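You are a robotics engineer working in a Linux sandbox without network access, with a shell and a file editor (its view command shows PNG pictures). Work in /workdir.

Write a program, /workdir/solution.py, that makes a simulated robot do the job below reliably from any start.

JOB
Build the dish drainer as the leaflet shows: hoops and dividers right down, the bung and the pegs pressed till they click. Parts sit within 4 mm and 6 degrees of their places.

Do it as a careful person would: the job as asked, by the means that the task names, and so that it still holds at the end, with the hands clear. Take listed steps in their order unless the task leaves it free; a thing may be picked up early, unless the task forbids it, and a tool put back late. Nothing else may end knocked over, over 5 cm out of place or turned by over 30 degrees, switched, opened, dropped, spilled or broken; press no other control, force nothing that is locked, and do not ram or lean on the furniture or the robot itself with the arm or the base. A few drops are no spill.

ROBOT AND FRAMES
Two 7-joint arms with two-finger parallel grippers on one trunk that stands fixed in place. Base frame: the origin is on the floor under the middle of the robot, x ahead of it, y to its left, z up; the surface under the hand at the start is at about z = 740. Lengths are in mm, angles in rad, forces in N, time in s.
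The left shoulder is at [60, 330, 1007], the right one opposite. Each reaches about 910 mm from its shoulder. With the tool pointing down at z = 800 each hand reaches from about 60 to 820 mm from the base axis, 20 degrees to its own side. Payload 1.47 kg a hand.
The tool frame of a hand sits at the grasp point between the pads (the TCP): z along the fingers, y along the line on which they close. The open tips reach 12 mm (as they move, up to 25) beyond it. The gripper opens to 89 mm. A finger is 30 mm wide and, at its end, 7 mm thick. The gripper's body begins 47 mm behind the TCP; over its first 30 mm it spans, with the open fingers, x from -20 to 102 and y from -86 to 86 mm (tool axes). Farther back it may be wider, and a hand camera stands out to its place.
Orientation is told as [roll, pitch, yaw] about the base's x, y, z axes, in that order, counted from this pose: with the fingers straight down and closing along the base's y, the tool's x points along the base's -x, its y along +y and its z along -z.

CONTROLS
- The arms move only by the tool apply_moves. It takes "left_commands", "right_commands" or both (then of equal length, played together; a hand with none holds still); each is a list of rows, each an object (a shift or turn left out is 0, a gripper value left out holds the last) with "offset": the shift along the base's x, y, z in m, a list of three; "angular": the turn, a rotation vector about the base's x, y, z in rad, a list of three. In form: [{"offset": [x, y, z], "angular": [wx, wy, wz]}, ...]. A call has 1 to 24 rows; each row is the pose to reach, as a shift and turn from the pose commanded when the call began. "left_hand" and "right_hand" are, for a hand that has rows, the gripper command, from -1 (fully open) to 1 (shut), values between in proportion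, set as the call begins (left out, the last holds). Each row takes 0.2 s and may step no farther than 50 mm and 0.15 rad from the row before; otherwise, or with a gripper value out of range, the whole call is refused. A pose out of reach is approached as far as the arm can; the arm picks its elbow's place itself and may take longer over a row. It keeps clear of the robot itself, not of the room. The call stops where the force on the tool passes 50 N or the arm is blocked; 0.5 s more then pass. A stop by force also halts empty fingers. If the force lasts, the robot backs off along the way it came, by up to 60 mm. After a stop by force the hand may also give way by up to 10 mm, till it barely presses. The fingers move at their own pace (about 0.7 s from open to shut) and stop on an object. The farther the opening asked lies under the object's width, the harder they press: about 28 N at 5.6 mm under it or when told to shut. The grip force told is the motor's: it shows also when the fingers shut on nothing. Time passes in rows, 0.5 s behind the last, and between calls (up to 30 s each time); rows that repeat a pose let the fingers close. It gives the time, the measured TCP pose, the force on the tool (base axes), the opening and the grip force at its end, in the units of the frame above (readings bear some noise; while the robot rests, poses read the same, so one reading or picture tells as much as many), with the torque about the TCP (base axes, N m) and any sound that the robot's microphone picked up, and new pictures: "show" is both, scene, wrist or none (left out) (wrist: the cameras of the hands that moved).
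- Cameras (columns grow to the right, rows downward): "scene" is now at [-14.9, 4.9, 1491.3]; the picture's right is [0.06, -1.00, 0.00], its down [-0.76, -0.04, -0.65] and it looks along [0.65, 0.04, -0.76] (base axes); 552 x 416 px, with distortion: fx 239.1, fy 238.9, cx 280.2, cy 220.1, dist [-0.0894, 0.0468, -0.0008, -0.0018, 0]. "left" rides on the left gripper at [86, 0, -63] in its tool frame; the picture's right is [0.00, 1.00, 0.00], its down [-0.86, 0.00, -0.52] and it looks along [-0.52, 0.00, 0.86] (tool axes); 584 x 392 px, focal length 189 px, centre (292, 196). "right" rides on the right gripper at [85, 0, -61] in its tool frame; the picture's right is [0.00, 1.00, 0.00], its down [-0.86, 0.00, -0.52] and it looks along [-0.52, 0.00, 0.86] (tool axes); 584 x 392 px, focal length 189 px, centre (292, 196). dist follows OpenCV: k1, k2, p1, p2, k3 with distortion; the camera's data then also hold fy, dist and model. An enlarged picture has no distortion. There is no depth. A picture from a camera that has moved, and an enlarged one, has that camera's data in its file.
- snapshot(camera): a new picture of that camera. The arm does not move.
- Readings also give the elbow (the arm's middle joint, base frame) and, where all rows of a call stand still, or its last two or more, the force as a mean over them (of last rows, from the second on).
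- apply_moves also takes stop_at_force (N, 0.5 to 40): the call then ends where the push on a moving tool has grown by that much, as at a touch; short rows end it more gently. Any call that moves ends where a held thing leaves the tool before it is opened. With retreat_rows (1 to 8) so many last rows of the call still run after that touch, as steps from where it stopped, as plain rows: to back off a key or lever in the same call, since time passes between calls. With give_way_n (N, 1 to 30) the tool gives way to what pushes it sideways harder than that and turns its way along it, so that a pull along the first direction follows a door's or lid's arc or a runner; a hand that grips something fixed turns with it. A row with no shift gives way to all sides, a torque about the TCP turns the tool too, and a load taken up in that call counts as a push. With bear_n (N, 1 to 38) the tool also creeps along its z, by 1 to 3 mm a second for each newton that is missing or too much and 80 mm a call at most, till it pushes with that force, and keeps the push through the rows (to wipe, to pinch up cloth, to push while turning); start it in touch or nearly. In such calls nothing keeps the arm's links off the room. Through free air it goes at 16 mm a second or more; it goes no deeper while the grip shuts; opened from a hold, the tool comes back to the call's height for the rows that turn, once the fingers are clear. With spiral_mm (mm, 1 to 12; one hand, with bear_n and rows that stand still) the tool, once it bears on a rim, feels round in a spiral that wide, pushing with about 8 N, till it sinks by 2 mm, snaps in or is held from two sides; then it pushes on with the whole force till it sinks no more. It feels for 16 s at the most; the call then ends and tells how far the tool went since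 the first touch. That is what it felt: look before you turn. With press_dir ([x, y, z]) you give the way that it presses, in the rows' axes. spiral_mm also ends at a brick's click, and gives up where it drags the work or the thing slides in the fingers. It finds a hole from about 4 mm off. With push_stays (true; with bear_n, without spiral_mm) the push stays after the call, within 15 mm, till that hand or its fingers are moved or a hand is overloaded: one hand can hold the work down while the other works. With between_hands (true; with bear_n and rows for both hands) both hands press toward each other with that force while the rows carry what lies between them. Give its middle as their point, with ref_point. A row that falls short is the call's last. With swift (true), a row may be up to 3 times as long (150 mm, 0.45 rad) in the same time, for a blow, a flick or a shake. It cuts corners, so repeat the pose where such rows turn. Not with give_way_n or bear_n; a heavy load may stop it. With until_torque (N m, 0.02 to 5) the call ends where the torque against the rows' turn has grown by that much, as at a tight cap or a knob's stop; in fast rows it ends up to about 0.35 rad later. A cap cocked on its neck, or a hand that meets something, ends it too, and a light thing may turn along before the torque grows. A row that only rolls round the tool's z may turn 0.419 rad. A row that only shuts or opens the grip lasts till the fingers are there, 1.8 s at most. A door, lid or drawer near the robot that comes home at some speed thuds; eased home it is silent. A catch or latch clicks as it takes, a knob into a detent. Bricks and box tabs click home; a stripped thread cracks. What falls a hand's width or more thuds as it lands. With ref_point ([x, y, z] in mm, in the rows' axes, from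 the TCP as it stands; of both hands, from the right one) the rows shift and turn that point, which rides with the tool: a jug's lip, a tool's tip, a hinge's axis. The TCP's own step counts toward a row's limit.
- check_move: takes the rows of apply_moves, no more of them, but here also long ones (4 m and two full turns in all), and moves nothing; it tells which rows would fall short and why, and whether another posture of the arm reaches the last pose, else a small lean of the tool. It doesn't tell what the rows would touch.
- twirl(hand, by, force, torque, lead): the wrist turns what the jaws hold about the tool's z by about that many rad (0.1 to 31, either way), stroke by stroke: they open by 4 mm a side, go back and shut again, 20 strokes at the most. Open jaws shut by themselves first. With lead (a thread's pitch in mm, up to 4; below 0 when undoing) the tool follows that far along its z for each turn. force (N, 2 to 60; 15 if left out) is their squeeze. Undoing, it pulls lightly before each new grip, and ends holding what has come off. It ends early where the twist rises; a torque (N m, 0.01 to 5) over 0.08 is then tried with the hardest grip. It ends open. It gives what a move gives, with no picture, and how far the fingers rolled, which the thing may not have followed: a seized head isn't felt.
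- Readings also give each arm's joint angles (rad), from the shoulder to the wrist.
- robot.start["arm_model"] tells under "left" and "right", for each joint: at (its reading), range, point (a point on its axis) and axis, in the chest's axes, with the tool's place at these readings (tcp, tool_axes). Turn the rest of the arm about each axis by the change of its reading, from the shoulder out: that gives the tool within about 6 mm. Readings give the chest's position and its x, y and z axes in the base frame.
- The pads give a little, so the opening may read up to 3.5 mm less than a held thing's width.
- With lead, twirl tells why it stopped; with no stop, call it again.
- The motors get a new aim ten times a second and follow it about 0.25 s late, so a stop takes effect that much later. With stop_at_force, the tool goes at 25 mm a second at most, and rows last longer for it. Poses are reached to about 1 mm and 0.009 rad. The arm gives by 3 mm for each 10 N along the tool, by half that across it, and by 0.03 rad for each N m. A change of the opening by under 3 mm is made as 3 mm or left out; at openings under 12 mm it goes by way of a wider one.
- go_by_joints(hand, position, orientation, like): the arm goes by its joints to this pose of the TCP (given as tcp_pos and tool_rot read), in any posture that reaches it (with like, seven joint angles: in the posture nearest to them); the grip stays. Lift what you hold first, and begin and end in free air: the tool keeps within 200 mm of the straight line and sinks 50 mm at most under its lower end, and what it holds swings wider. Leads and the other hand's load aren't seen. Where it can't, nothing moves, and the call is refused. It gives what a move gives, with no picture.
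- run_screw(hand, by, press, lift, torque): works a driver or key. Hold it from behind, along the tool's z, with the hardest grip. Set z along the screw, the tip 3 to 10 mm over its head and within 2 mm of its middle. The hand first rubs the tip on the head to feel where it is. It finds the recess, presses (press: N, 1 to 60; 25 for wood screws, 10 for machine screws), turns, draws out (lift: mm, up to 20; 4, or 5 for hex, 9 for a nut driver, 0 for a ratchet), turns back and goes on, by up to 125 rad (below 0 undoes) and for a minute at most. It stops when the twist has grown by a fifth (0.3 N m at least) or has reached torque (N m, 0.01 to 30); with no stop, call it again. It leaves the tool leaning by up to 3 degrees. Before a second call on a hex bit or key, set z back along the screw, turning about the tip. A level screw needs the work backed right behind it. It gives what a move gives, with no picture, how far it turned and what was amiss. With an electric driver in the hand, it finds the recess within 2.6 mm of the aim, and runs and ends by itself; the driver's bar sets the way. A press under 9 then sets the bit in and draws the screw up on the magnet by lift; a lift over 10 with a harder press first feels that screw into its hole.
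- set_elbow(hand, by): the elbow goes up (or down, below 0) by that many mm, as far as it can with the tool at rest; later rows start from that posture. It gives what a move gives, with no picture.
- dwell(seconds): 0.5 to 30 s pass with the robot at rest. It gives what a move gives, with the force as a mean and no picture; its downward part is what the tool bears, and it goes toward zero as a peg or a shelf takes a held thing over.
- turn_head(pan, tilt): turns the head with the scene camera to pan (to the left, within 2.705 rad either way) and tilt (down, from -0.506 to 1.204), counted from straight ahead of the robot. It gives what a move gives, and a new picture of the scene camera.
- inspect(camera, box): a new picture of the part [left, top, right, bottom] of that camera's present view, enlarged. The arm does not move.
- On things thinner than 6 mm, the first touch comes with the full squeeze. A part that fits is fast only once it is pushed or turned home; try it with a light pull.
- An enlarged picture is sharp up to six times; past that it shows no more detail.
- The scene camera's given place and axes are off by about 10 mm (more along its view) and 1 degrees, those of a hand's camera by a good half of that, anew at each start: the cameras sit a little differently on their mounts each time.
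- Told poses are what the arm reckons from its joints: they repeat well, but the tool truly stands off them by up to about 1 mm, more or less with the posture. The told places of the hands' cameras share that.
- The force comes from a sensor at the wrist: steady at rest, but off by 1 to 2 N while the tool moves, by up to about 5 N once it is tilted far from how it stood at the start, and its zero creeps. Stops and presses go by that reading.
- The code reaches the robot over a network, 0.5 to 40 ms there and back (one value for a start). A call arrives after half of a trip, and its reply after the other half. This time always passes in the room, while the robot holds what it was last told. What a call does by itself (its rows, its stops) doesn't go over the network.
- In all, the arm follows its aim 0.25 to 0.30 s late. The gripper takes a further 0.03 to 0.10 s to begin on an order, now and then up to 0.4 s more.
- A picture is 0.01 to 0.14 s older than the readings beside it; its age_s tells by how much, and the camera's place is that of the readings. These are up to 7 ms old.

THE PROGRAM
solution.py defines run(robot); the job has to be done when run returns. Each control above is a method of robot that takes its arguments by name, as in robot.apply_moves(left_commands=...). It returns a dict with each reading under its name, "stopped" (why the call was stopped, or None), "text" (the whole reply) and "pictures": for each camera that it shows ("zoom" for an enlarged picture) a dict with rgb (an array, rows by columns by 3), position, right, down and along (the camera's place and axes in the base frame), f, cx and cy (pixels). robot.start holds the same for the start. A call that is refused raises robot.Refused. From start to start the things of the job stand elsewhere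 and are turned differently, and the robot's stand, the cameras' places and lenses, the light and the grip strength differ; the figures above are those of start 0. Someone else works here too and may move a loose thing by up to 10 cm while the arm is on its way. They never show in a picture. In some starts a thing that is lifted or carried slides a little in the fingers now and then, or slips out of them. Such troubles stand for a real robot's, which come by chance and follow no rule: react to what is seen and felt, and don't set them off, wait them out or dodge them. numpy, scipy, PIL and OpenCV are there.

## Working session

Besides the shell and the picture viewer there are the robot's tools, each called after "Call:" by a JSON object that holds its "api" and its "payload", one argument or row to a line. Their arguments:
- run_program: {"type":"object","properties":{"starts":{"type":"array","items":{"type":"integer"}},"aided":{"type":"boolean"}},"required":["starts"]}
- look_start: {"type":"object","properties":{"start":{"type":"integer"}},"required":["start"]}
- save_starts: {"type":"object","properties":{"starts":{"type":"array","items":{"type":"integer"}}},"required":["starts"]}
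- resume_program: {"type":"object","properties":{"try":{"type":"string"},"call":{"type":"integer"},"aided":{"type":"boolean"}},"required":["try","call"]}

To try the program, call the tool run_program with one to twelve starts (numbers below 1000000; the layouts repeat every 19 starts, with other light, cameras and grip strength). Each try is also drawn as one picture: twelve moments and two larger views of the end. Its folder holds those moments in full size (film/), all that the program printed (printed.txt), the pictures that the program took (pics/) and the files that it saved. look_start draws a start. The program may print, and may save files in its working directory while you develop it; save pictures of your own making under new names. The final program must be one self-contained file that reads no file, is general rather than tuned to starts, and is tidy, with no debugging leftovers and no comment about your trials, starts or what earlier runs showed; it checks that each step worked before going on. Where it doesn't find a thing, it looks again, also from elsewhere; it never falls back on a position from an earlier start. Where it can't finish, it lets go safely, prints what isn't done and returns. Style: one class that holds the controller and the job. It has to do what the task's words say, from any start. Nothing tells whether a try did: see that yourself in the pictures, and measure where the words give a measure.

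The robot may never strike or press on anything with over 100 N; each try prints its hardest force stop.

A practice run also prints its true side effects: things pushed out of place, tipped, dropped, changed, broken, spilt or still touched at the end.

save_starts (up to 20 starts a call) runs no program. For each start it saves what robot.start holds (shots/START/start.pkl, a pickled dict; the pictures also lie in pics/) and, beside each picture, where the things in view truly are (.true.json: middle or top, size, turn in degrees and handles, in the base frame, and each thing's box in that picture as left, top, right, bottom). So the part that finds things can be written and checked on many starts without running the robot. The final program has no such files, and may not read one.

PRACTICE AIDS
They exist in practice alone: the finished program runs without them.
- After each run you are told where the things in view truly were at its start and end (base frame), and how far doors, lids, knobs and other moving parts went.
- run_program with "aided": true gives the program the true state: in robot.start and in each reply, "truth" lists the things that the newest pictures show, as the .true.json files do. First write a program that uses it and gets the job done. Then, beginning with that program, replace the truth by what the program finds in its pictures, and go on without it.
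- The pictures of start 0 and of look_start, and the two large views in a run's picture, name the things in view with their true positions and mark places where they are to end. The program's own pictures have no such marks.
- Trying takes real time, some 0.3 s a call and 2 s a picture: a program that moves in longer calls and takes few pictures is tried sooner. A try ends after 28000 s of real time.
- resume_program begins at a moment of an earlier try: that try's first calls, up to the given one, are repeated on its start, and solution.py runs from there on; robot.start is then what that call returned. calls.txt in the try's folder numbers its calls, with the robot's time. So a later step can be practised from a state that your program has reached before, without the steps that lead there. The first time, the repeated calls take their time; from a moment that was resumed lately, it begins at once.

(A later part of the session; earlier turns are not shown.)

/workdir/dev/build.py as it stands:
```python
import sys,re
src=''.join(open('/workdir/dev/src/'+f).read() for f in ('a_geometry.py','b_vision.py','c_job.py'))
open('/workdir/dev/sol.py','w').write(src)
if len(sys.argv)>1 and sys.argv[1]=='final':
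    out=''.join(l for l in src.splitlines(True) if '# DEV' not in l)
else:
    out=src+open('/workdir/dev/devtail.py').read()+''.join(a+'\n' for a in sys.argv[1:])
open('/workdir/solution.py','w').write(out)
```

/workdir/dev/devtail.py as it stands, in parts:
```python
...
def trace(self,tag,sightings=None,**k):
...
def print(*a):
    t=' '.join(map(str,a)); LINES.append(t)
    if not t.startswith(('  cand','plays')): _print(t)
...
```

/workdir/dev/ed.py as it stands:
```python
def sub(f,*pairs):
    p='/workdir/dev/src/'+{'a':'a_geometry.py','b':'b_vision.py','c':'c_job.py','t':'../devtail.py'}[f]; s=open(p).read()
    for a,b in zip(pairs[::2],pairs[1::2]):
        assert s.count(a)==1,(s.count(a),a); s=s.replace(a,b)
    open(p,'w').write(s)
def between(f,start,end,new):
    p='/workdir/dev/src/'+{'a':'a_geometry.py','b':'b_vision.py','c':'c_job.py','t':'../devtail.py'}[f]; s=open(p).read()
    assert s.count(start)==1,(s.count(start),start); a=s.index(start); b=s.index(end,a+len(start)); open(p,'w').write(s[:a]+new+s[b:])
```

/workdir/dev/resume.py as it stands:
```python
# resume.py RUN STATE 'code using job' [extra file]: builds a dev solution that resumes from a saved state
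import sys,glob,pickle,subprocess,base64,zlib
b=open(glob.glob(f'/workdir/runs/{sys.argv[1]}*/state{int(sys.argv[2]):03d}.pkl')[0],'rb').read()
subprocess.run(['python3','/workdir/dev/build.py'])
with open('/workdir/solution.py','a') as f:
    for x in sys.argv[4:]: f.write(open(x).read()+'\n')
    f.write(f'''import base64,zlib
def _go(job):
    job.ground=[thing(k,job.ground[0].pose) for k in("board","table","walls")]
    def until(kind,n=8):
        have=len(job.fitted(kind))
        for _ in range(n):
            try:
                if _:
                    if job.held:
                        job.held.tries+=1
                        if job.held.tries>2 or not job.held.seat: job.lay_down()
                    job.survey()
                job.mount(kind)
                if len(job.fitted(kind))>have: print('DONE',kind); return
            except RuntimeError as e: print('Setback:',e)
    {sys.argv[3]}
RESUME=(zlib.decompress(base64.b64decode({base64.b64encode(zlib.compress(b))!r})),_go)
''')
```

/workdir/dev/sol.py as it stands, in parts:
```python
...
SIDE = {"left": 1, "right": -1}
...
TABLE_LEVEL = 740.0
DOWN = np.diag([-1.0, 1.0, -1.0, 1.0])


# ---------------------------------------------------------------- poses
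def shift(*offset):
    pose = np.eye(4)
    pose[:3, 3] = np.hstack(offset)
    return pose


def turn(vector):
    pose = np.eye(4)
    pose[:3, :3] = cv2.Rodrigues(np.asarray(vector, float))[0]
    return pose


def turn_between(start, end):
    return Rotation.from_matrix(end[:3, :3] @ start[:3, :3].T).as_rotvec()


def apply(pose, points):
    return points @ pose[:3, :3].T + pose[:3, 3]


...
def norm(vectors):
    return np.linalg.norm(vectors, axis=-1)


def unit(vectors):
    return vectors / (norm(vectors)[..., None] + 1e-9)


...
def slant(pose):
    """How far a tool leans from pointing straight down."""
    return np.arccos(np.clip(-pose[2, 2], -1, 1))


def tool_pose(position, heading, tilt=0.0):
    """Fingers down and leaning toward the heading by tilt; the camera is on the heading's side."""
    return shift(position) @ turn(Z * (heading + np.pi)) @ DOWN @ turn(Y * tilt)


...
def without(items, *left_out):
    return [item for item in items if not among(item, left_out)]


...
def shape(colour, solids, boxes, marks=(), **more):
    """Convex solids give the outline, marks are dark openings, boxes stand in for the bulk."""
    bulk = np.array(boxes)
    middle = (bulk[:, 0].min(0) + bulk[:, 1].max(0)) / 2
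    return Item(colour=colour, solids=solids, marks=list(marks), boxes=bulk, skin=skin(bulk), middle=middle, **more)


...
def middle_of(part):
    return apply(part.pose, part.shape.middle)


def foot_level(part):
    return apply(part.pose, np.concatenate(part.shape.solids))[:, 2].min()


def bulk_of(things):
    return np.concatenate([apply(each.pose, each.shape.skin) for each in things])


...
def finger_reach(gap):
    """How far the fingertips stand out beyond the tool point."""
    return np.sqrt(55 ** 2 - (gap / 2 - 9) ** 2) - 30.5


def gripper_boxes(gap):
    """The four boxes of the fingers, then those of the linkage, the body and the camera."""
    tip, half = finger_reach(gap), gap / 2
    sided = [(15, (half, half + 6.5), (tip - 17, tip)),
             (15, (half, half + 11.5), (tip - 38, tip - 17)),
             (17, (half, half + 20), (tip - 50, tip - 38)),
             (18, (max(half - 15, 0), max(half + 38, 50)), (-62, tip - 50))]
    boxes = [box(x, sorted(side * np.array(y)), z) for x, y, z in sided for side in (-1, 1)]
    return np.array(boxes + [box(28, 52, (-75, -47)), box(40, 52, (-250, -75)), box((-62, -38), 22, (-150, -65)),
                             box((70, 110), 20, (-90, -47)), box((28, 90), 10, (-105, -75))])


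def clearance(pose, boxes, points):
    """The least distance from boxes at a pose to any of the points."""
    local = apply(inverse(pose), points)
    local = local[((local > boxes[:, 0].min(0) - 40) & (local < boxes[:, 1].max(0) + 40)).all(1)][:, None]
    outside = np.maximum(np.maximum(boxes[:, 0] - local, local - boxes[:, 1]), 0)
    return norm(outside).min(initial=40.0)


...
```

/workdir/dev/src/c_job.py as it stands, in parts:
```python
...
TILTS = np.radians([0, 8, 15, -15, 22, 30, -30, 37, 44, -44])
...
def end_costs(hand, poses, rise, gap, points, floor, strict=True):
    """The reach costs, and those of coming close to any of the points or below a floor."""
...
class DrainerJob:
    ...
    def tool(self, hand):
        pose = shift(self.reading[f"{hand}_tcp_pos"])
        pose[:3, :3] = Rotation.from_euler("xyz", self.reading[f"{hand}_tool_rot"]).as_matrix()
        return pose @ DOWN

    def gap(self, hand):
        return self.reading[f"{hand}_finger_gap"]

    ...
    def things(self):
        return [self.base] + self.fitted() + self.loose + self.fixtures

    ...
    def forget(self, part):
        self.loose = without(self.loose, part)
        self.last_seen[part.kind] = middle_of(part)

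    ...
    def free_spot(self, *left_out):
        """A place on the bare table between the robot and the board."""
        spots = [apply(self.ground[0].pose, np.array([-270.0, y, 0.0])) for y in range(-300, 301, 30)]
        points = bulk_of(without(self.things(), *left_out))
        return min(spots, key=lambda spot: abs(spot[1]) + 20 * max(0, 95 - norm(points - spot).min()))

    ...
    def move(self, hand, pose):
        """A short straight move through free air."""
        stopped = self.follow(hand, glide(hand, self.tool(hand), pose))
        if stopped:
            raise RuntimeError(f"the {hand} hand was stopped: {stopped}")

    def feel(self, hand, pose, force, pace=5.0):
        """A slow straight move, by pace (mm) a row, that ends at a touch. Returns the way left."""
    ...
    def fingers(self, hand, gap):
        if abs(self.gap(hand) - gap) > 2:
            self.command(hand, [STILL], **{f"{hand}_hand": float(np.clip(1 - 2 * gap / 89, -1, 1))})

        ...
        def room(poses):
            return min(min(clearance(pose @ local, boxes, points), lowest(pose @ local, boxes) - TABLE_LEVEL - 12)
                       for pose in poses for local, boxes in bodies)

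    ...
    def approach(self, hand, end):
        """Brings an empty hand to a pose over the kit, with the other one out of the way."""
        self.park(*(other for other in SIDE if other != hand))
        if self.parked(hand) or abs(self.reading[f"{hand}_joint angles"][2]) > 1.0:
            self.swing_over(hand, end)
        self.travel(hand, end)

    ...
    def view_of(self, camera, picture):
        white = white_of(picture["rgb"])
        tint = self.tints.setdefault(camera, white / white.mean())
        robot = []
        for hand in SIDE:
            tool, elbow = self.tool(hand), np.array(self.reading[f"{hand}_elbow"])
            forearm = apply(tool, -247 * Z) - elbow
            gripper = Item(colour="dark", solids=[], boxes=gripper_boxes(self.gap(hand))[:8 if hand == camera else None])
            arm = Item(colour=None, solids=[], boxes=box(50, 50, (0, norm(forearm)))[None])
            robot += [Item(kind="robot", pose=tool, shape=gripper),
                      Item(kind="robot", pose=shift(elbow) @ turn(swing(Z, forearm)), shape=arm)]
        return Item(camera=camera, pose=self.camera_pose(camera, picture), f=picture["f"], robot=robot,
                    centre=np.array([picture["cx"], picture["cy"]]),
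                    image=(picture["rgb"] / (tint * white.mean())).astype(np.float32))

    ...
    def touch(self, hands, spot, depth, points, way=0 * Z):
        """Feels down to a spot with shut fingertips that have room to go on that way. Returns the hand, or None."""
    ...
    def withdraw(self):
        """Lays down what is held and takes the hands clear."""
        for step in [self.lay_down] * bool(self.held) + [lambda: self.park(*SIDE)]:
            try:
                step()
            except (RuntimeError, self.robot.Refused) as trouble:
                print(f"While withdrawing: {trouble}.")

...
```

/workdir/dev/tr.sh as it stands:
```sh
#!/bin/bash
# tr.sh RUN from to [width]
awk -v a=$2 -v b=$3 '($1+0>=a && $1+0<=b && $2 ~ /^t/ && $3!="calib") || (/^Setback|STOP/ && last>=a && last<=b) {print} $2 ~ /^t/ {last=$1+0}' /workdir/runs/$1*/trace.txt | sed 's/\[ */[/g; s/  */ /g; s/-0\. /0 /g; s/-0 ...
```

```bash
cd /workdir/runs/025_start48; ls . film | head -60
```

```text
.:
calls.txt
film
film.png
pics
printed.txt
solution.py
state013.pkl
state039.pkl
state065.pkl
state091.pkl
tape.pkl
trace.txt
v027_stray.jpg
v053_stray.jpg
v079_stray.jpg
v105_stray.jpg

film:
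00_724s.png
01_724s.png
02_762s.png
03_762s.png
04_804s.png
05_804s.png
06_849s.png
07_849s.png
08_895s.png
09_895s.png
10_918s.png
11_918s.png
```

View /workdir/runs/025_start48/v027_stray.jpg

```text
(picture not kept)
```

```bash
cd /workdir/dev; cat ed.py; python3 - <<'E'
from ed import *
between('c','    def touch(self','    def measure_held','''    def touch(self, hands, spot, depth, points):
        """Feels down to a spot with shut fingertips, clear of the points. Returns the hand that did, or None."""
        poses = [tool_pose(spot + 4 * Z, heading, tilt) @ shift(-Z * finger_reach(0))
                 for tilt in TILTS[:6] for heading in np.arange(24) * np.pi / 12]
        costs = np.array([end_costs(hand, poses, 20, 0, points, spot[2] - 10)
                          + [80 * slant(pose) + 4 * norm(turn_between(self.tool(hand), pose)) for pose in poses]
                          for hand in hands])
        if np.isinf(costs).all():
            return None
        hand, pose = hands[costs.min(1).argmin()], poses[costs.min(0).argmin()]
        self.fingers(hand, 0)
        self.approach(hand, shift(Z * 20) @ pose)
        self.feel(hand, shift(-Z * depth) @ pose, 5.0)
        return hand

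    def shove(self, part):
        """Pushes a part that can't be taken where it lies to where there is more room."""
        own, points, middle = bulk_of([part]), bulk_of(without(self.things(), part)), middle_of(part)
        points = points[(points[:, 2] > foot_level(part) + 3) & (norm(points - middle) < 300)]
        inward = unit((self.free_spot(part) - middle) * (1, 1, 0))

        def merit(way):
            return 8 * way @ inward + sum(clearance(shift(way * length) @ part.pose, part.shape.boxes, points)
                                          for length in (10, 25, 50))

        for way in sorted((apply(turn(Z * k * np.pi / 12), inward) for k in range(24)), key=merit, reverse=True):
            in_line = own[abs((own - middle) @ np.cross(Z, way)) < 15]
            behind = np.r_[(middle + way * (((in_line - middle) @ way).min() - 18))[:2], foot_level(part)]
            in_the_way = np.concatenate([points - way * length for length in range(0, 71, 14)] + [own])
            hand = self.touch(list(SIDE), behind, 9, in_the_way)
            if hand:
                self.move(hand, shift(Z) @ self.tool(hand))
                self.feel(hand, shift(70 * way) @ self.tool(hand), 7.0)
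                self.trace("shoved", hand=hand, miss=shift(way))  # DEV
                self.move(hand, shift(25 * Z - 4 * way) @ self.tool(hand))
                break
        self.forget(part)
        self.failed_grasps = []

''')
E
python3 resume.py 023_start48 460 'until("divider",5)'; head -3 ../runs/025_start48/calls.txt; ls ../runs/023_start48/*.pkl | tail -8
```

```text
def sub(f,*pairs):
    p='/workdir/dev/src/'+{'a':'a_geometry.py','b':'b_vision.py','c':'c_job.py','t':'../devtail.py'}[f]; s=open(p).read()
    for a,b in zip(pairs[::2],pairs[1::2]):
        assert s.count(a)==1,(s.count(a),a); s=s.replace(a,b)
    open(p,'w').write(s)
def between(f,start,end,new):
    p='/workdir/dev/src/'+{'a':'a_geometry.py','b':'b_vision.py','c':'c_job.py','t':'../devtail.py'}[f]; s=open(p).read()
    assert s.count(start)==1,(s.count(start),start); a=s.index(start); b=s.index(end,a+len(start)); open(p,'w').write(s[:a]+new+s[b:])
1 3.1 s go_by_joints
2 6.2 s go_by_joints
3 6.3 s inspect
../runs/023_start48/state507.pkl
../runs/023_start48/state527.pkl
../runs/023_start48/state541.pkl
../runs/023_start48/state581.pkl
../runs/023_start48/state601.pkl
../runs/023_start48/state615.pkl
../runs/023_start48/state644.pkl
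../runs/023_start48/tape.pkl
```

Call:
{"api": "resume_program", "payload": {
  "try": "023_start48",
  "call": 460,
  "aided": true
}}

```text
start 48: the program ran to its end; ended at 891 s after 89 calls; force stops 0; side effects: none; picture: runs/026_start48/film.png
truly, at the start (base frame, mm): drainer base middle [588.0, 105.0, 769.0], turned -90.0 degrees; plate hoop middle [668.0, 310.0, 802.0], turned -90.0 degrees; plate hoop middle [668.0, 353.0, 802.0], turned -90.0 degrees; plate hoop middle [667.0, 396.0, 802.0], turned -90.0 degrees; plate hoop middle [667.0, 439.0, 802.0], turned -90.0 degrees; plate hoop middle [667.0, 482.0, 802.0], turned -90.0 degrees; flatware caddy middle [705.0, -145.0, 792.0], turned 104.0 degrees; caddy divider middle [513.0, 335.0, 800.0], turned -90.0 degrees; caddy divider middle [512.0, 415.0, 800.0], turned -90.0 degrees; glass peg middle [499.0, -95.0, 803.0], turned -90.0 degrees; glass peg middle [499.0, -153.0, 803.0], turned -90.0 degrees; glass peg middle [500.0, -211.0, 803.0], turned -90.0 degrees; glass peg middle [500.0, -269.0, 803.0], turned -90.0 degrees; drain bung middle [659.0, -289.0, 767.0], turned -177.0 degrees; beige kit board middle [598.0, 105.0, 758.0], turned -90.0 degrees
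truly, at the end (base frame, mm): drainer base middle [589.0, 100.0, 769.0], turned -89.0 degrees; plate hoop middle [631.0, 83.0, 808.0], turned 91.0 degrees; plate hoop middle [630.0, 118.0, 808.0], turned -89.0 degrees; plate hoop middle [629.0, 152.0, 808.0], turned -89.0 degrees; plate hoop middle [629.0, 186.0, 808.0], turned -89.0 degrees; plate hoop middle [628.0, 220.0, 808.0], turned -89.0 degrees; flatware caddy middle [633.0, 2.0, 814.0], turned 91.0 degrees; caddy divider middle [650.0, 2.0, 826.0], turned -89.0 degrees; caddy divider middle [615.0, 1.0, 826.0], turned -89.0 degrees; glass peg middle [499.0, -95.0, 803.0], turned -90.0 degrees; glass peg middle [499.0, -153.0, 803.0], turned -90.0 degrees; glass peg middle [500.0, -211.0, 803.0], turned -90.0 degrees; glass peg middle [500.0, -269.0, 803.0], turned -90.0 degrees; drain bung middle [522.0, -23.0, 780.0], turned -12.0 degrees; beige kit board middle [598.0, 105.0, 758.0], turned -90.0 degrees; dish drainer leaflet middle [895.0, 119.0, 873.0], turned -91.0 degrees
Setback: no hand could take a divider as it lay
Setback: no hand could take a divider as it lay
DONE divider
calls 89 real 196 cpu 28
```

```bash
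cd /workdir/dev; bash tr.sh 026_start48 0 100
```

```text
7 t751 shoved miss [0.1 -1. 0. ] [0. 0. 0.] p [485.3 363.2 776.8] F [-0.5 0.6 1.1] gap 0.0 g 22.7 
Setback: no hand could take a divider as it lay
13 t756 locate
27 t781 stray l:div 98/111 l:div 105/106 l:div 99/117 s:div 130/131 at [483.8 297.2 760.6] d [-6.4 -0.4 -10.5] up [-1. -100. 0.] foot 750.7 TRUE [484. 297. 762.] tilt 90
33 t801 shoved miss [-0.9 0.5 0. ] [0. 0. 0.] p [483.3 297.3 777.5] F [-0.4 0.8 0.8] gap 0.0 g 22.7 
Setback: no hand could take a divider as it lay
39 t806 locate
53 t830 stray l:div 137/140 l:div 136/139 l:div 137/141 s:div 138/142 at [439.6 307.9 753. ] d [-7.7 -0.7 -18.1] up [-10. -99. 0.] foot 750.6 TRUE [440. 307. 754.] tilt 90
53 t830 plan divider left tilt 1 cost 57 q4 2.58 q7 1.4 <lambda> pinch [0. 0. 20.] w 47 overlap 2.0
58 t842 look l:div 119/125 s:div 126/130 at [439.7 307.3 752.7] d [0.1 -0.6 -0.3] up [-10. -99. 0] foot 750.4 TRUE [440. 307. 754.] tilt 90
62 t848 grip p [442.7 335.2 775.2] F [-0.7 0.9 0.8] gap 47.6 g 27.9 
70 t860 aim r:div 73/76 s:div 96/97 [0.4 -0.6 -0.7] miss [-0.8 -0.2 -0.7] [0.2 -0.1 0.9]
73 t865 grip p [346.4 -18.6 931.7] F [0. -1.4 0.4] gap 4.1 g 26.1 
81 t878 aim r:div 56/60 r:bas 23/23 r:cad 144/195 s:div 57/58 s:bas 126/126 s:cad 103/134 [0.1 -0.3 0.3][0 0 0.] [0.1 0 -0.4] [0. -2.1 0 ][0. 0. -0.6] miss [-0.9 -0.2 1.6] [0.3 0.7 0.5]
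82 t880 line miss [-0.2 -0.5 0 ] [0. 0. 0.]
83 t884 down h -0.7 p [615.4 3.5 881.8] F [0.1 -0.7 3.1] gap 4.1 g 25.8 
84 t886 press p [616.5 4.1 881.9] F [-1.7 -1. 10.6] gap 4.1 g 25.1 
85 t889 press p [615. 3.2 881.9] F [0.6 0. 1.3] gap 4.1 g 25.7 
85 t889 down h -0.6 p [615. 3.2 881.9] F [0.6 0. 1.3] gap 4.1 g 25.7 
89 t890 check r:div 32/33 r:bas 14/14 s:div 3/3 s:bas 127/127 miss [-0.6 0.2 0.4] [-0.2 0.3 0.1]
```

```bash
cd /workdir/dev; python3 - <<'E'
from ed import *
sub('c','''            except (RuntimeError, self.robot.Refused) as trouble:
                print(f"While withdrawing: {trouble}.")''','''            except Exception as trouble:
                print(f"While withdrawing: {trouble}.")''',
'''            except (RuntimeError, self.robot.Refused) as trouble:
                print(f"Setback: {trouble}.")''','''            except Exception as trouble:
                print(f"Setback: {trouble}.")
                if type(trouble) is not RuntimeError: print(traceback.format_exc()[-700:])  # DEV''',
'''            gripper = Item(colour="dark", solids=[], boxes=gripper_boxes(self.gap(hand))[:8 if hand == camera else None])
''','''            boxes = gripper_boxes(self.gap(hand))
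            gripper = Item(colour="dark", solids=[], boxes=boxes[:JAW_BOXES] if hand == camera else boxes)
''')
sub('a','''    """The four boxes of the fingers, then those of the linkage, the body and the camera."""''','''    """Boxes round the jaws, in pairs from the fingertips up, and after them those of the body and the camera."""''',
'''DOWN = np.diag([-1.0, 1.0, -1.0, 1.0])
''','''DOWN = np.diag([-1.0, 1.0, -1.0, 1.0])
JAW_BOXES = 8
''')
E
python3 build.py; cp -r src src_v026
```

```text
(no output)
```

Call:
{"api": "run_program", "payload": {
  "starts": [53,54,55,56,70,71]
}}

```text
start 53: the program ran to its end; ended at 455 s after 348 calls; force stops 0; side effects: none; picture: runs/027_start53/film.png
truly, at the start (base frame, mm): drainer base middle [582.0, 0.0, 769.0], turned -90.0 degrees; plate hoop middle [662.0, 205.0, 802.0], turned -90.0 degrees; plate hoop middle [662.0, 248.0, 802.0], turned -90.0 degrees; plate hoop middle [662.0, 291.0, 802.0], turned -90.0 degrees; plate hoop middle [662.0, 334.0, 802.0], turned -90.0 degrees; plate hoop middle [662.0, 377.0, 802.0], turned -90.0 degrees; flatware caddy middle [741.0, -307.0, 792.0], turned -76.0 degrees; caddy divider middle [507.0, 230.0, 800.0], turned -90.0 degrees; caddy divider middle [507.0, 310.0, 800.0], turned -90.0 degrees; glass peg middle [492.0, -200.0, 803.0], turned -90.0 degrees; glass peg middle [491.0, -258.0, 803.0], turned -90.0 degrees; glass peg middle [491.0, -316.0, 803.0], turned -90.0 degrees; glass peg middle [491.0, -374.0, 803.0], turned -90.0 degrees; drain bung middle [638.0, -317.0, 767.0], turned -170.0 degrees; beige kit board middle [592.0, 0.0, 758.0], turned -90.0 degrees; dish drainer leaflet middle [889.0, 48.0, 873.0], turned -91.0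 degrees
truly, at the end (base frame, mm): drainer base middle [582.0, 0.0, 769.0], turned -90.0 degrees; plate hoop middle [623.0, -17.0, 808.0], turned -90.0 degrees; plate hoop middle [623.0, 17.0, 808.0], turned -90.0 degrees; plate hoop middle [623.0, 51.0, 808.0], turned -90.0 degrees; plate hoop middle [623.0, 85.0, 808.0], turned -90.0 degrees; plate hoop middle [623.0, 119.0, 808.0], turned -90.0 degrees; flatware caddy middle [624.0, -100.0, 814.0], turned -90.0 degrees; caddy divider middle [641.0, -100.0, 826.0], turned -90.0 degrees; caddy divider middle [606.0, -100.0, 826.0], turned -90.0 degrees; glass peg middle [512.0, 118.0, 826.0], turned -59.0 degrees; glass peg middle [512.0, 54.0, 826.0], turned -71.0 degrees; glass peg middle [511.0, -10.0, 826.0], turned -60.0 degrees; glass peg middle [511.0, -74.0, 826.0], turned -60.0 degrees; drain bung middle [511.0, -122.0, 780.0], turned -124.0 degrees
The drainer is built.
calls 348 real 723 cpu 36

start 54: the program ran to its end; ended at 777 s after 546 calls; force stops 0; side effects: none; picture: runs/027_start54/film.png
truly, at the start (base frame, mm): drainer base middle [575.0, 45.0, 769.0], turned 178.0 degrees; plate hoop middle [680.0, 260.0, 802.0], turned -90.0 degrees; plate hoop middle [680.0, 303.0, 802.0], turned -90.0 degrees; plate hoop middle [680.0, 346.0, 802.0], turned -90.0 degrees; plate hoop middle [680.0, 389.0, 802.0], turned -90.0 degrees; plate hoop middle [680.0, 432.0, 802.0], turned -90.0 degrees; flatware caddy middle [719.0, -200.0, 792.0], turned 131.0 degrees; caddy divider middle [525.0, 285.0, 800.0], turned -90.0 degrees; caddy divider middle [525.0, 365.0, 800.0], turned -90.0 degrees; glass peg middle [510.0, -145.0, 803.0], turned -90.0 degrees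; glass peg middle [510.0, -203.0, 803.0], turned -90.0 degrees; glass peg middle [510.0, -261.0, 803.0], turned -90.0 degrees; glass peg middle [510.0, -319.0, 803.0], turned -90.0 degrees; drain bung middle [591.0, -230.0, 767.0], turned -152.0 degrees; beige kit board middle [610.0, 55.0, 758.0], turned -90.0 degrees
truly, at the end (base frame, mm): drainer base middle [574.0, 43.0, 769.0], turned 179.0 degrees; plate hoop middle [691.0, -2.0, 808.0], turned 178.0 degrees; plate hoop middle [656.0, -1.0, 808.0], turned 178.0 degrees; plate hoop middle [622.0, 0.0, 808.0], turned 179.0 degrees; plate hoop middle [588.0, 1.0, 808.0], turned 179.0 degrees; plate hoop middle [554.0, 1.0, 808.0], turned 179.0 degrees; flatware caddy middle [472.0, 2.0, 814.0], turned 179.0 degrees; caddy divider middle [471.0, -15.0, 826.0], turned 179.0 degrees; caddy divider middle [472.0, 20.0, 826.0], turned 179.0 degrees; glass peg middle [693.0, 111.0, 826.0], turned -65.0 degrees; glass peg middle [629.0, 112.0, 826.0], turned -46.0 degrees; glass peg middle [565.0, 113.0, 826.0], turned -44.0 degrees; glass peg middle [500.0, 114.0, 826.0], turned -48.0 degrees; drain bung middle [453.0, 116.0, 779.0], turned -175.0 degrees
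  STOP 55 stopped in row 8 (right hand): it sank and bears again, or is held from two sides; the commanded pose is now the measured one
  STOP 65 stopped in row 8 (right hand): it sank and bears again, or is held from two sides; the commanded pose is now the measured one
Setback: the bung doesn't go into its place.
  STOP 87 stopped in row 8 (right hand): it sank and bears again, or is held from two sides; the commanded pose is now the measured one
Setback: the bung doesn't go right down.
  STOP 387 stopped in row 7 (left hand): the held thing left the tool; the commanded pose is now the measured one
Setback: the divider slipped.
The drainer is built.
calls 546 real 1260 cpu 65

start 55: the program ran to its end; ended at 460 s after 344 calls; force stops 0; side effects: none; picture: runs/027_start55/film.png
truly, at the start (base frame, mm): drainer base middle [596.0, 171.0, 769.0], turned -90.0 degrees; plate hoop middle [678.0, 376.0, 802.0], turned -90.0 degrees; plate hoop middle [678.0, 419.0, 802.0], turned -90.0 degrees; plate hoop middle [678.0, 462.0, 802.0], turned -90.0 degrees; plate hoop middle [679.0, 505.0, 802.0], turned -90.0 degrees; plate hoop middle [679.0, 548.0, 802.0], turned -90.0 degrees; flatware caddy middle [675.0, -276.0, 788.0], turned -151.0 degrees; caddy divider middle [523.0, 402.0, 800.0], turned -90.0 degrees; caddy divider middle [523.0, 482.0, 800.0], turned -90.0 degrees; glass peg middle [505.0, -28.0, 803.0], turned -90.0 degrees; glass peg middle [505.0, -86.0, 803.0], turned -90.0 degrees; glass peg middle [504.0, -144.0, 803.0], turned -90.0 degrees; glass peg middle [504.0, -202.0, 803.0], turned -90.0 degrees; drain bung middle [602.0, -155.0, 767.0], turned -122.0 degrees
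truly, at the end (base frame, mm): drainer base middle [596.0, 171.0, 769.0], turned -90.0 degrees; plate hoop middle [638.0, 153.0, 808.0], turned -91.0 degrees; plate hoop middle [638.0, 187.0, 808.0], turned -91.0 degrees; plate hoop middle [638.0, 221.0, 808.0], turned -91.0 degrees; plate hoop middle [638.0, 255.0, 808.0], turned -91.0 degrees; plate hoop middle [638.0, 289.0, 808.0], turned -90.0 degrees; flatware caddy middle [638.0, 70.0, 814.0], turned -90.0 degrees; caddy divider middle [655.0, 70.0, 826.0], turned -90.0 degrees; caddy divider middle [620.0, 71.0, 826.0], turned -90.0 degrees; glass peg middle [527.0, 290.0, 826.0], turned -50.0 degrees; glass peg middle [526.0, 226.0, 826.0], turned -75.0 degrees; glass peg middle [526.0, 162.0, 826.0], turned -80.0 degrees; glass peg middle [526.0, 97.0, 826.0], turned -61.0 degrees; drain bung middle [526.0, 50.0, 779.0], turned -102.0 degrees
The drainer is built.
calls 344 real 743 cpu 37

start 56: the program ran to its end; ended at 703 s after 481 calls; force stops 0; side effects: none; picture: runs/027_start56/film.png
truly, at the start (base frame, mm): drainer base middle [576.0, 15.0, 769.0], turned 171.0 degrees; plate hoop middle [682.0, 260.0, 802.0], turned -90.0 degrees; plate hoop middle [682.0, 303.0, 802.0], turned -90.0 degrees; plate hoop middle [682.0, 346.0, 802.0], turned -90.0 degrees; plate hoop middle [682.0, 389.0, 802.0], turned -90.0 degrees; plate hoop middle [682.0, 432.0, 802.0], turned -90.0 degrees; flatware caddy middle [586.0, -283.0, 792.0], turned -17.0 degrees; caddy divider middle [527.0, 284.0, 800.0], turned -90.0 degrees; caddy divider middle [527.0, 364.0, 800.0], turned -90.0 degrees; glass peg middle [513.0, -146.0, 803.0], turned -90.0 degrees; glass peg middle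 [513.0, -204.0, 803.0], turned -90.0 degrees; glass peg middle [513.0, -262.0, 803.0], turned -90.0 degrees; glass peg middle [513.0, -320.0, 803.0], turned -90.0 degrees; drain bung middle [663.0, -285.0, 767.0], turned -90.0 degrees; beige kit board middle [612.0, 55.0, 758.0], turned -90.0 degrees
truly, at the end (base frame, mm): drainer base middle [576.0, 14.0, 770.0], turned 171.0 degrees; plate hoop middle [686.0, -46.0, 808.0], turned 171.0 degrees; plate hoop middle [653.0, -40.0, 808.0], turned 172.0 degrees; plate hoop middle [619.0, -34.0, 808.0], turned 171.0 degrees; plate hoop middle [585.0, -29.0, 808.0], turned 171.0 degrees; plate hoop middle [552.0, -24.0, 808.0], turned 171.0 degrees; flatware caddy middle [470.0, -12.0, 814.0], turned -9.0 degrees; caddy divider middle [468.0, -29.0, 826.0], turned 171.0 degrees; caddy divider middle [472.0, 6.0, 826.0], turned 171.0 degrees; glass peg middle [703.0, 65.0, 827.0], turned -62.0 degrees; glass peg middle [640.0, 75.0, 826.0], turned -53.0 degrees; glass peg middle [577.0, 85.0, 826.0], turned -13.0 degrees; glass peg middle [513.0, 94.0, 826.0], turned -54.0 degrees; drain bung middle [466.0, 102.0, 779.0], turned -66.0 degrees
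Setback: the bung is not to be seen in its place.
  STOP 323 stopped in row 5 (left hand): the held thing left the tool; the commanded pose is now the measured one
Setback: the divider slipped.
The drainer is built.
calls 481 real 996 cpu 59

start 70: the program ran to its end; ended at 452 s after 344 calls; force stops 0; side effects: none; picture: runs/027_start70/film.png
truly, at the start (base frame, mm): drainer base middle [594.0, 66.0, 769.0], turned -106.0 degrees; plate hoop middle [661.0, 271.0, 802.0], turned -91.0 degrees; plate hoop middle [662.0, 314.0, 802.0], turned -91.0 degrees; plate hoop middle [663.0, 357.0, 802.0], turned -91.0 degrees; plate hoop middle [664.0, 400.0, 802.0], turned -91.0 degrees; plate hoop middle [665.0, 443.0, 802.0], turned -91.0 degrees; flatware caddy middle [718.0, -233.0, 792.0], turned -72.0 degrees; caddy divider middle [506.0, 300.0, 800.0], turned -91.0 degrees; caddy divider middle [508.0, 380.0, 800.0], turned -91.0 degrees; glass peg middle [482.0, -130.0, 803.0], turned -91.0 degrees; glass peg middle [480.0, -188.0, 803.0], turned -91.0 degrees; glass peg middle [479.0, -246.0, 803.0], turned -91.0 degrees; glass peg middle [478.0, -304.0, 803.0], turned -91.0 degrees; drain bung middle [615.0, -234.0, 767.0], turned 37.0 degrees; beige kit board middle [586.0, 68.0, 758.0], turned -91.0 degrees
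truly, at the end (base frame, mm): drainer base middle [594.0, 66.0, 769.0], turned -106.0 degrees; plate hoop middle [629.0, 37.0, 808.0], turned -106.0 degrees; plate hoop middle [639.0, 70.0, 808.0], turned -106.0 degrees; plate hoop middle [647.0, 102.0, 808.0], turned -106.0 degrees; plate hoop middle [657.0, 135.0, 808.0], turned -106.0 degrees; plate hoop middle [666.0, 168.0, 808.0], turned -106.0 degrees; flatware caddy middle [608.0, -43.0, 814.0], turned -105.0 degrees; caddy divider middle [624.0, -47.0, 826.0], turned -106.0 degrees; caddy divider middle [591.0, -37.0, 826.0], turned -105.0 degrees; glass peg middle [559.0, 199.0, 826.0], turned -50.0 degrees; glass peg middle [542.0, 137.0, 826.0], turned -92.0 degrees; glass peg middle [524.0, 75.0, 826.0], turned -74.0 degrees; glass peg middle [506.0, 13.0, 826.0], turned -64.0 degrees; drain bung middle [493.0, -32.0, 779.0], turned 73.0 degrees
The drainer is built.
calls 344 real 727 cpu 38

start 71: the program ran to its end; ended at 712 s after 508 calls; force stops 0; side effects: none; picture: runs/027_start71/film.png
truly, at the start (base frame, mm): drainer base middle [580.0, -51.0, 769.0], turned -92.0 degrees; plate hoop middle [668.0, 150.0, 802.0], turned -92.0 degrees; plate hoop middle [670.0, 193.0, 802.0], turned -92.0 degrees; plate hoop middle [672.0, 236.0, 802.0], turned -92.0 degrees; plate hoop middle [674.0, 279.0, 802.0], turned -92.0 degrees; plate hoop middle [676.0, 322.0, 802.0], turned -92.0 degrees; flatware caddy middle [716.0, -405.0, 792.0], turned 9.0 degrees; caddy divider middle [515.0, 182.0, 800.0], turned -92.0 degrees; caddy divider middle [518.0, 262.0, 800.0], turned -92.0 degrees; glass peg middle [482.0, -247.0, 803.0], turned -92.0 degrees; glass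 peg middle [479.0, -305.0, 803.0], turned -92.0 degrees; glass peg middle [477.0, -363.0, 803.0], turned -92.0 degrees; glass peg middle [475.0, -421.0, 803.0], turned -92.0 degrees; drain bung middle [605.0, -460.0, 767.0], turned -44.0 degrees; beige kit board middle [590.0, -52.0, 758.0], turned -92.0 degrees
truly, at the end (base frame, mm): drainer base middle [580.0, -51.0, 769.0], turned -92.0 degrees; plate hoop middle [622.0, -71.0, 808.0], turned -92.0 degrees; plate hoop middle [622.0, -37.0, 808.0], turned -92.0 degrees; plate hoop middle [624.0, -3.0, 808.0], turned -93.0 degrees; plate hoop middle [625.0, 31.0, 808.0], turned -92.0 degrees; plate hoop middle [626.0, 65.0, 808.0], turned -92.0 degrees; flatware caddy middle [617.0, -152.0, 814.0], turned 88.0 degrees; caddy divider middle [634.0, -153.0, 826.0], turned -92.0 degrees; caddy divider middle [600.0, -152.0, 826.0], turned -92.0 degrees; glass peg middle [515.0, 69.0, 826.0], turned -63.0 degrees; glass peg middle [512.0, 5.0, 826.0], turned -67.0 degrees; glass peg middle [509.0, -58.0, 826.0], turned -65.0 degrees; glass peg middle [507.0, -122.0, 826.0], turned -52.0 degrees; drain bung middle [505.0, -170.0, 780.0], turned -101.0 degrees
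  STOP 42 stopped in row 6 (right hand): the held thing left the tool; the commanded pose is now the measured one
Setback: the bung slipped.
Setback: the left hand can't take the bung over.
  STOP 301 stopped in row 7 (right hand): the held thing left the tool; the commanded pose is now the measured one
Setback: the divider slipped.
  STOP 330 stopped in row 7 (right hand): the held thing left the tool; the commanded pose is now the measured one
Setback: the divider slipped.
The drainer is built.
calls 508 real 1083 cpu 70
```

```bash
cd /workdir/dev; bash tr.sh 027_start54 0 175 230
```

```text
31 t55 survey base [575.3 45.6 774.1] 178.0 cad[720 -199 792] bun[592 -229 767] n13
31 t55 plan bung right tilt 0 cost 17 q4 1.95 q7 1.4
36 t64 look r:bun 51/51 s:bun 27/28 at [591.8 -229.8 766.9] d [-0.3 -0.4 -0.4] up [0 0 100.]
39 t68 grip p [592. -229.8 791.6] F [0. 0.3 1.2] gap 15.1 g 28.3 
44 t75 aim r:bun 22/25 r:bas 33/35 s:bun 12/12 s:bas 79/79 [-0.6 -0.6 -0.1][0. 0. 0] [-0.5 -0.4 0.2] miss [2.1 -0.1 1.5] [-0.1 -1.1 0. ]
45 t77 line miss [-0.3 0.1 0 ] [0. 0. 0.]
46 t78 down h 9.8 p [454.9 120.1 815. ] F [2.3 0.2 1.2] gap 15.6 g 28.1 
47 t80 press p [455.2 120.3 813.5] F [-0.6 -2.7 11.6] gap 15.6 g 28.3 
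48 t82 press p [455. 120.1 813.4] F [1.7 0.2 9.9] gap 15.6 g 27.8 
49 t85 press p [455.2 120.1 813.8] F [1.4 2.2 3.1] gap 15.6 g 27.9 
49 t85 down h 8.6 p [455.2 120.1 813.8] F [1.4 2.2 3.1] gap 15.6 g 27.9 
52 t86 aim r:bun 20/22 r:bas 33/36 s:bun 9/9 s:bas 76/76 [0 0 0][0. 0. 0] [-0.5 -0.4 0.2] miss [-0.1 0. 0.2] [-0.5 -1.2 0.2]
53 t88 line miss [-0.6 0.1 0 ] [0. 0. 0.]
54 t89 down h 10.3 p [454. 119.8 815.5] F [0.2 0.2 1.6] gap 15.6 g 28.3 
 STOP 55 stopped in row 8 (right hand): it sank and bears again, or is held from two sides
55 t97 press p [451.8 117. 814.3] F [1.2 1.3 1. ] gap 15.6 g 27.7 
56 t99 press p [451.8 116.7 813.4] F [-0.4 -0.7 11.1] gap 15.6 g 27.7 
57 t101 press p [451.8 116.6 813.4] F [-0.1 -0.4 10.8] gap 15.6 g 28.5 
58 t103 press p [452. 116.8 814.1] F [1.3 2.6 2.7] gap 15.6 g 27.6 
58 t103 down h 8.9 p [452. 116.8 814.1] F [1.3 2.6 2.7] gap 15.6 g 27.6 
61 t105 aim r:bun 20/22 r:bas 34/36 s:bun 12/12 s:bas 59/67 [0.7 0.9 0. ][0. 0. 0.4] [-0.5 -0.3 0.2] miss [0.2 -0.2 0 ] [-0.2 -2.6 0.1]
62 t106 line miss [-0.9 -0.6 0 ] [0. 0. 0.]
63 t107 line miss [0.4 0.5 0 ] [0. 0. 0.]
64 t108 down h 10.7 p [451. 117.8 815.8] F [0.2 0.3 0.6] gap 15.6 g 27.7 
 STOP 65 stopped in row 8 (right hand): it sank and bears again, or is held from two sides
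65 t116 press p [448.1 116.1 813. ] F [-0.1 0. 1.7] gap 15.6 g 28.0 
66 t118 press p [447.9 115.9 812.7] F [-1.7 -0.5 10.8] gap 15.6 g 27.9 
67 t120 press p [447.9 115.9 813.4] F [2.1 2.9 2.1] gap 15.6 g 28.4 
67 t120 down h 8.5 p [447.9 115.9 813.4] F [2.1 2.9 2.1] gap 15.6 g 28.4 
Setback: the bung doesn't go into its place.
72 t126 survey base [574.4 44.4 774. ] 178.5 cad[720 -199 792] n12
76 t132 aim r:bun 18/22 r:bas 35/36 s:bun 11/11 s:bas 48/48 [-0.3 -0.4 0. ][0. 0. 0] [-0.3 -0.3 0.2] miss [0.1 -0.1 0 ] [-0.1 -0.4 0.1]
77 t133 line miss [-0.6 -0.4 0 ] [0. 0. 0.]
78 t134 down h 9.2 p [449.6 117.2 814.3] F [-1.7 -1.7 3. ] gap 15.6 g 27.8 
79 t136 press p [449.3 116.8 812.9] F [-2.9 -1.1 11. ] gap 15.6 g 27.6 
80 t139 press p [449.2 116.8 812.8] F [-1.9 -0.8 10.6] gap 15.6 g 28.0 
81 t141 press p [449.1 116.8 813.6] F [2.4 2.8 1.8] gap 15.6 g 28.3 
81 t141 down h 8.5 p [449.1 116.8 813.6] F [2.4 2.8 1.8] gap 15.6 g 28.3 
84 t142 aim r:bun 19/22 r:bas 35/37 s:bun 12/12 s:bas 34/34 [0. -0.1 0 ][0. 0. 0] [-0.4 -0.3 0.1] miss [0 0 -0.1] [0.1 -1.1 -0.1]
85 t144 line miss [-0.4 -0.4 0 ] [0. 0. 0.]
86 t145 down h 9.6 p [449. 117.4 814.5] F [-2. -1.6 2.6] gap 15.6 g 27.5 
 STOP 87 stopped in row 8 (right hand): it sank and bears again, or is held from two sides
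87 t152 press p [446.6 113.9 813.2] F [0.4 1.6 1.3] gap 15.6 g 28.0 
88 t154 press p [446.7 113.7 812.5] F [-1.7 -1.1 10.5] gap 15.6 g 27.8 
89 t156 press p [446.7 113.6 812.7] F [2.1 2.6 1.5] gap 15.6 g 27.9 
89 t156 down h 8.0 p [446.7 113.6 812.7] F [2.1 2.6 1.5] gap 15.6 g 27.9 
92 t158 aim r:bun 18/18 r:bas 42/43 s:bun 12/17 s:bas 0/18 [0.4 0.9 0. ][0 0 0.5] [-1. 0. -0.1] miss [-6.9 0.2 5.7] [-0.8 -9.2 -0.2]
93 t160 line miss [0.3 -0.2 0 ] [0. 0. 0.]
94 t162 down h 3.8 p [451.6 115.1 815.2] F [-0.4 0.2 0.8] gap 15.6 g 28.2 
94 t162 down h 3.8 p [451.6 115.1 815.2] F [-0.4 0.2 0.8] gap 15.6 g 28.2 
95 t162 press miss [0. 0. -2.5] [-0.1 -0.1 0 ] p [451.5 115.2 815.2] F [-1.2 -0.9 4. ] gap 15.6 g 28.1 
96 t163 press miss [0. 0. -5.] [-0.2 -0.2 0 ] p [451.5 115.4 815.1] F [-3.1 -2.9 9. ] gap 15.6 g 28.3 
97 t164 press miss [-0.8 -1.3 -7.9] [0.3 0 -0.1] p [451.6 115.5 815.1] F [-2. -2.3 12.4] gap 15.6 g 27.9 
98 t164 press miss [-1.5 -3. -11.3] [0.6 -0.3 0.3] p [451.2 115.4 814.9] F [-1.8 -1.1 15.2] gap 15.6 g 27.8 
99 t165 press miss [-2.1 -4.6 -15.1] [0.1 0.3 -0.1] p [451.4 116.2 814.5] F [-2.2 -0.4 19.8] gap 15.6 g 28.2 
100 t166 press miss [-3. -6.8 -18.9] [0 -0.4 0.3] p [449.9 116.3 813.8] F [-2.7 2.3 21.9] gap 16.1 g 28.1 
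101 t167 press miss [-3. -8.8 -23.1] [-0.1 0.3 0.1] p [448.7 116.1 813.1] F [-4.9 2.1 27.1] gap 16.1 g 27.8 
102 t168 press miss [-2.6 -10.7 -27.1] [-0.3 -0.1 0 ] p [448.1 116.4 812.4] F [-7.8 0.9 32.6] gap 15.6 g 27.6 
103 t168 press miss [-2.4 -13.1 -30.9] [0. 0.2 0.1] p [448.1 116.1 812.3] F [-9.1 1.7 37.2] gap 15.6 g 27.5 
104 t170 press miss [-3.5 1. -2.9] [0.1 0.5 0.1] p [447.7 115.4 812.3] F [0.3 0. 0.5] gap 15.6 g 27.3 
108 t171 check r:bun 26/50 r:bas 0/0 s:bun 24/24 s:bas 0/0 miss [0.7 -0.7 5.8] [-0.4 -0.1 0. ]
112 t178 press miss [0. 0. -2.5] [0.1 -0.1 0. ] p [454. 116.9 824.9] F [-0.3 -0.7 4.2] gap 0.0 g 22.0 
113 t179 press miss [0. 0. -5.] [0.2 -0.1 0 ] p [454.1 117.4 824.8] F [-1.7 -2. 8.5] gap 0.0 g 22.0 
114 t179 press miss [-1. -1.3 -7.9] [0.3 -0.2 -0.1] p [454. 116.8 824.6] F [-1.8 -2. 12.2] gap 0.0 g 22.1 
115 t180 press miss [-2.3 -2.4 -11.3] [0.2 -0.1 -0.1] p [454. 116.8 824.5] F [0.2 -0.2 14.3] gap 0.0 g 22.6 
116 t181 press miss [-3.3 -3.3 -15.4] [-0.3 0.2 -0.1] p [454.1 117. 824.6] F [0. -1. 20.1] gap 0.0 g 21.5 
117 t182 press miss [-4.6 -4.5 -19.4] [-0.5 -0.1 0.4] p [453.8 117. 824.6] F [-0.4 -1.4 25.3] gap 0.0 g 22.1 
118 t182 press miss [-5.7 -5.9 -23.3] [0.2 -0.1 0.1] p [453.7 116.6 824.5] F [-1.3 -2.7 31.4] gap 0.0 g 22.1 
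119 t183 press miss [-7. -7.4 -27.1] [0 0.2 0.1] p [453.6 116.6 824.4] F [0.8 -1.5 34.3] gap 0.0 g 22.2 
120 t184 press miss [-7.8 -8.7 -31.1] [0.2 0.1 0.1] p [453.4 116.1 824.2] F [-0.7 -0.9 39.3] gap 0.0 g 22.1 
121 t185 press miss [-8.8 -9.6 -35. ] [-0.3 0.1 0.1] p [453.4 116.3 824.1] F [-1.1 -3.4 45.7] gap 0.0 g 21.9 
122 t186 press miss [-0.5 -0.6 -0.9] [0 0.1 0.2] p [453.2 115.9 824.7] F [0. 1.2 2.8] gap 0.0 g 22.3 
126 t188 check r:bun 23/51 r:bas 0/0 s:bun 42/52 s:bas 91/94 miss [0.9 -2.6 6.7] [-2.1 -0.7 0. ]
129 t193 press miss [0. 0. -2.5] [0. 0. 0.] p [454.1 116.2 824.7] F [-0.3 -0.9 3.1] gap 0.0 g 22.2 
130 t193 press miss [0. 0. -5.] [0. 0. 0.] p [454.2 116.7 824.7] F [-1.9 -2.1 8.2] gap 0.0 g 21.9 
131 t194 press miss [-0.9 -1.4 -7.9] [0.4 -0.3 0.1] p [454. 116.2 824.6] F [-2.7 -1.6 12.1] gap 0.0 g 22.0 
132 t195 press miss [-2. -2.5 -11.3] [0.4 -0.2 0.1] p [454.1 116.2 824.5] F [-2.1 -0.8 14.9] gap 0.0 g 22.4 
133 t196 press miss [-3.4 -3.7 -15.2] [-0.4 0.2 -0.2] p [454.2 116.4 824.4] F [0.3 -0.1 19. ] gap 0.0 g 22.1 
134 t196 press miss [-4.5 -5. -19.2] [-0.2 0. -0.3] p [454.2 116.4 824.4] F [0.1 -1.1 24.8] gap 0.0 g 21.7 
135 t197 press miss [-5.5 -6.5 -23. ] [0.4 0.1 0.2] p [454.1 116.2 824.4] F [-0.7 -0.8 30.3] gap 0.0 g 21.6 
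136 t198 press miss [-6.7 -7.9 -26.8] [-0.2 -0.2 -0.2] p [454. 116.4 824.4] F [0.3 0.1 33.9] gap 0.0 g 22.3 
137 t199 press miss [-7.7 -9.3 -30.8] [0. 0.3 -0.2] p [454.1 116.3 824.3] F [2. 0.4 37.5] gap 0.0 g 22.1 
138 t199 press miss [-8.3 -10.6 -34.9] [0.3 0.2 0.4] p [454. 115.9 824.1] F [-0.4 0.1 43.9] gap 0.0 g 22.3 
139 t201 press miss [0. -0.3 -0.7] [0.5 0.2 0.6] p [454. 115.8 824.6] F [0.1 0.1 2.4] gap 0.0 g 22.1 
143 t203 check r:bun 22/51 r:bas 0/0 s:bun 44/52 s:bas 101/104 miss [1. -2.6 6.5] [-1.9 -0.9 0. ]
146 t208 press miss [0. 0. -2.5] [0.1 0. 0. ] p [453.9 116.5 824.7] F [-0.9 0.5 5.4] gap 0.0 g 21.8 
147 t208 press miss [0. 0. -5.] [0.1 0. 0. ] p [454. 116.5 824.6] F [-2. -1.5 8.7] gap 0.0 g 22.2 
148 t209 press miss [-0.9 -0.8 -7.9] [0.2 -0.1 0. ] p [454. 116.5 824.5] F [-2.3 -2.7 13.4] gap 0.0 g 21.9 
149 t210 press miss [-2. -2.2 -11. ] [0.1 -0.1 0. ] p [454. 116.4 824.4] F [-1.8 -1.2 15.9] gap 0.0 g 21.9 
150 t210 press miss [-3.4 -3.5 -14.6] [-0.2 -0.1 0.1] p [453.9 116.5 824.4] F [-1.4 -1.1 19.6] gap 0.0 g 21.6 
151 t211 press miss [-4.7 -4.9 -18.4] [0. -0.3 0.1] p [453.7 116.4 824.4] F [-0.1 -0.6 24.1] gap 0.0 g 22.0 
152 t212 press miss [-5.7 -6.3 -22.4] [0.2 0.2 -0.4] p [453.9 116.3 824.3] F [0.6 0.5 27.7] gap 0.0 g 21.7 
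153 t213 press miss [-6.7 -7.5 -26.5] [0. -0.1 0. ] p [453.7 116.4 824.3] F [-0.3 -0.2 34.1] gap 0.0 g 22.2 
154 t214 press miss [-7.8 -8.8 -30.5] [0. 0 0.1] p [453.6 116. 824.4] F [-0.3 -0.7 39.4] gap 0.0 g 21.8 
155 t214 press miss [-8.7 -10.1 -34.4] [-0.3 -0.1 0.1] p [453.5 116.1 824.4] F [-0.4 0.4 44.3] gap 0.0 g 22.0 
156 t216 press miss [-0.3 -0.3 -0.4] [-0.3 0 -0.1] p [453.4 115.4 825. ] F [0.3 0.4 1. ] gap 0.0 g 21.6 
160 t218 check r:bun 21/51 r:bas 0/0 s:bun 41/52 s:bas 97/100 miss [0.9 -2.6 6.4] [-1.7 -0.7 0. ]
Setback: the bung doesn't go right down.
165 t223 locate
Setback: the divider slipped.
```

```bash
cd /workdir/dev; bash tr.sh 027_start56 0 110 230; echo; bash tr.sh 027_start71 30 130 230
```

```text
31 t55 survey base [576.6 14.6 773.6] 171.2 cad[588 -284 790] bun[464 102 766] n13
36 t63 check l:bun 9/42 l:bas 0/0 s:bun 13/33 s:bas 210/210 miss [-1.1 -0.4 9.8] [-0.5 2.7 0. ]
Setback: the bung is not to be seen in its place.
41 t68 locate
55 t94 stray l:bun 0/0 l:bun 0/0 l:bun 0/0 s:bun 0/0 at [718.3 282.5 794.2] d [196.7 155.9 22.5] up [75. -42. -51.] foot 780.7
80 t140 stray l:bun 0/0 l:bun 0/0 l:bun 0/0 s:bun 0/0 at [844. 413.4 950.7] d [43.2 66.4 179. ] up [9. 45. -89.] foot 934.6
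93 t167 stray r:bun 0/0 r:bun 8/67 r:bun 11/46 s:bun 11/55 at [946.2 -217.3 792.8] d [136.3 -18.3 21.2] up [24. -63. -74.] foot 777.6
108 t195 stray l:bun 21/102 l:bun 12/65 l:bun 12/95 s:bun 3/59 at [769.6 690.7 742.9] d [-7.8 72.8 -28.7] up [-100. -1. -7.] foot 728.0
Setback: the divider slipped.

31 t55 survey base [580.3 -51.2 774.7] -92.4 cad[717 -405 792] bun[605 -459 768] n13
31 t55 plan bung right tilt 0 cost 15 q4 1.86 q7 -1.6
36 t64 look r:bun 52/52 s:bun 47/47 at [605.7 -459.3 767.8] d [1. -0.2 -0.2] up [0 0. 100.]
39 t67 grip p [606.2 -458.3 792.3] F [0.1 0.1 0. ] gap 15.3 g 27.4 
 STOP 42 stopped in row 6 (right hand): the held thing left the tool
Setback: the bung slipped.
48 t77 locate
62 t100 stray r:bun 31/56 r:bun 52/52 r:bun 40/53 s:bun 27/55 at [595.8 -429.7 762. ] d [-3. 1.5 -10.7] up [47. 16. -87.] foot 746.0
62 t100 survey base [580.3 -51.2 774.6] -92.4 cad[717 -405 792] bun[596 -430 762] n13
62 t100 plan bung right tilt 14 cost 115 q4 1.69 q7 2.7 <lambda> pinch [0. 0. 12.] w 30 overlap 7.0
67 t118 look r:bun 47/53 s:bun 31/41 at [596.2 -429.4 762. ] d [0.4 0.3 0. ] up [47. 13. -87.] foot 746.0
70 t121 grip p [590. -430.3 783.9] F [0.3 -0.1 0.3] gap 28.6 g 27.6 
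79 t137 aim l:bun 27/48 s:bun 8/13 [-0.5 0.3 -0.1] miss [3.2 -0.4 -3.7] [0.3 2.4 0.6]
82 t141 grip p [334.5 12. 911.1] F [2.9 4.6 6.2] gap 0.0 g 21.7 
Setback: the left hand can't take the bung over.
87 t153 laid p [321.4 -24.9 769.6] F [-0.2 -0.7 0.9] gap 28.6 g 27.9 
94 t161 locate
108 t186 stray r:bun 60/60 r:bun 56/56 r:bun 57/57 s:bun 56/56 at [312.8 -15.7 755.6] d [-5.5 -4.8 -17. ] up [-28. -78. 56.] foot 740.4
108 t186 survey base [580.3 -51.3 774.6] -92.4 cad[717 -405 792] bun[313 -16 756] n13
108 t186 plan bung right tilt 13 cost 128 q4 2.39 q7 -0.6 <lambda> pinch [0. 0. 12.] w 30 overlap 7.0
113 t205 look r:bun 66/66 s:bun 37/37 at [312.9 -16. 755.7] d [0.1 -0.3 0.1] up [-28. -78. 56.] foot 740.5
116 t209 grip p [321.4 -7.2 771.5] F [-0.7 -0.6 2.3] gap 28.6 g 27.6 
125 t224 aim l:bun 33/33 s:bun 18/19 [1.1 2.7 -0.5] miss [2.8 0. 1.9] [-2. 1.2 0.2]
128 t229 grip p [333.9 7.3 912.3] F [1.6 2. 3.8] gap 15.3 g 27.5 
```

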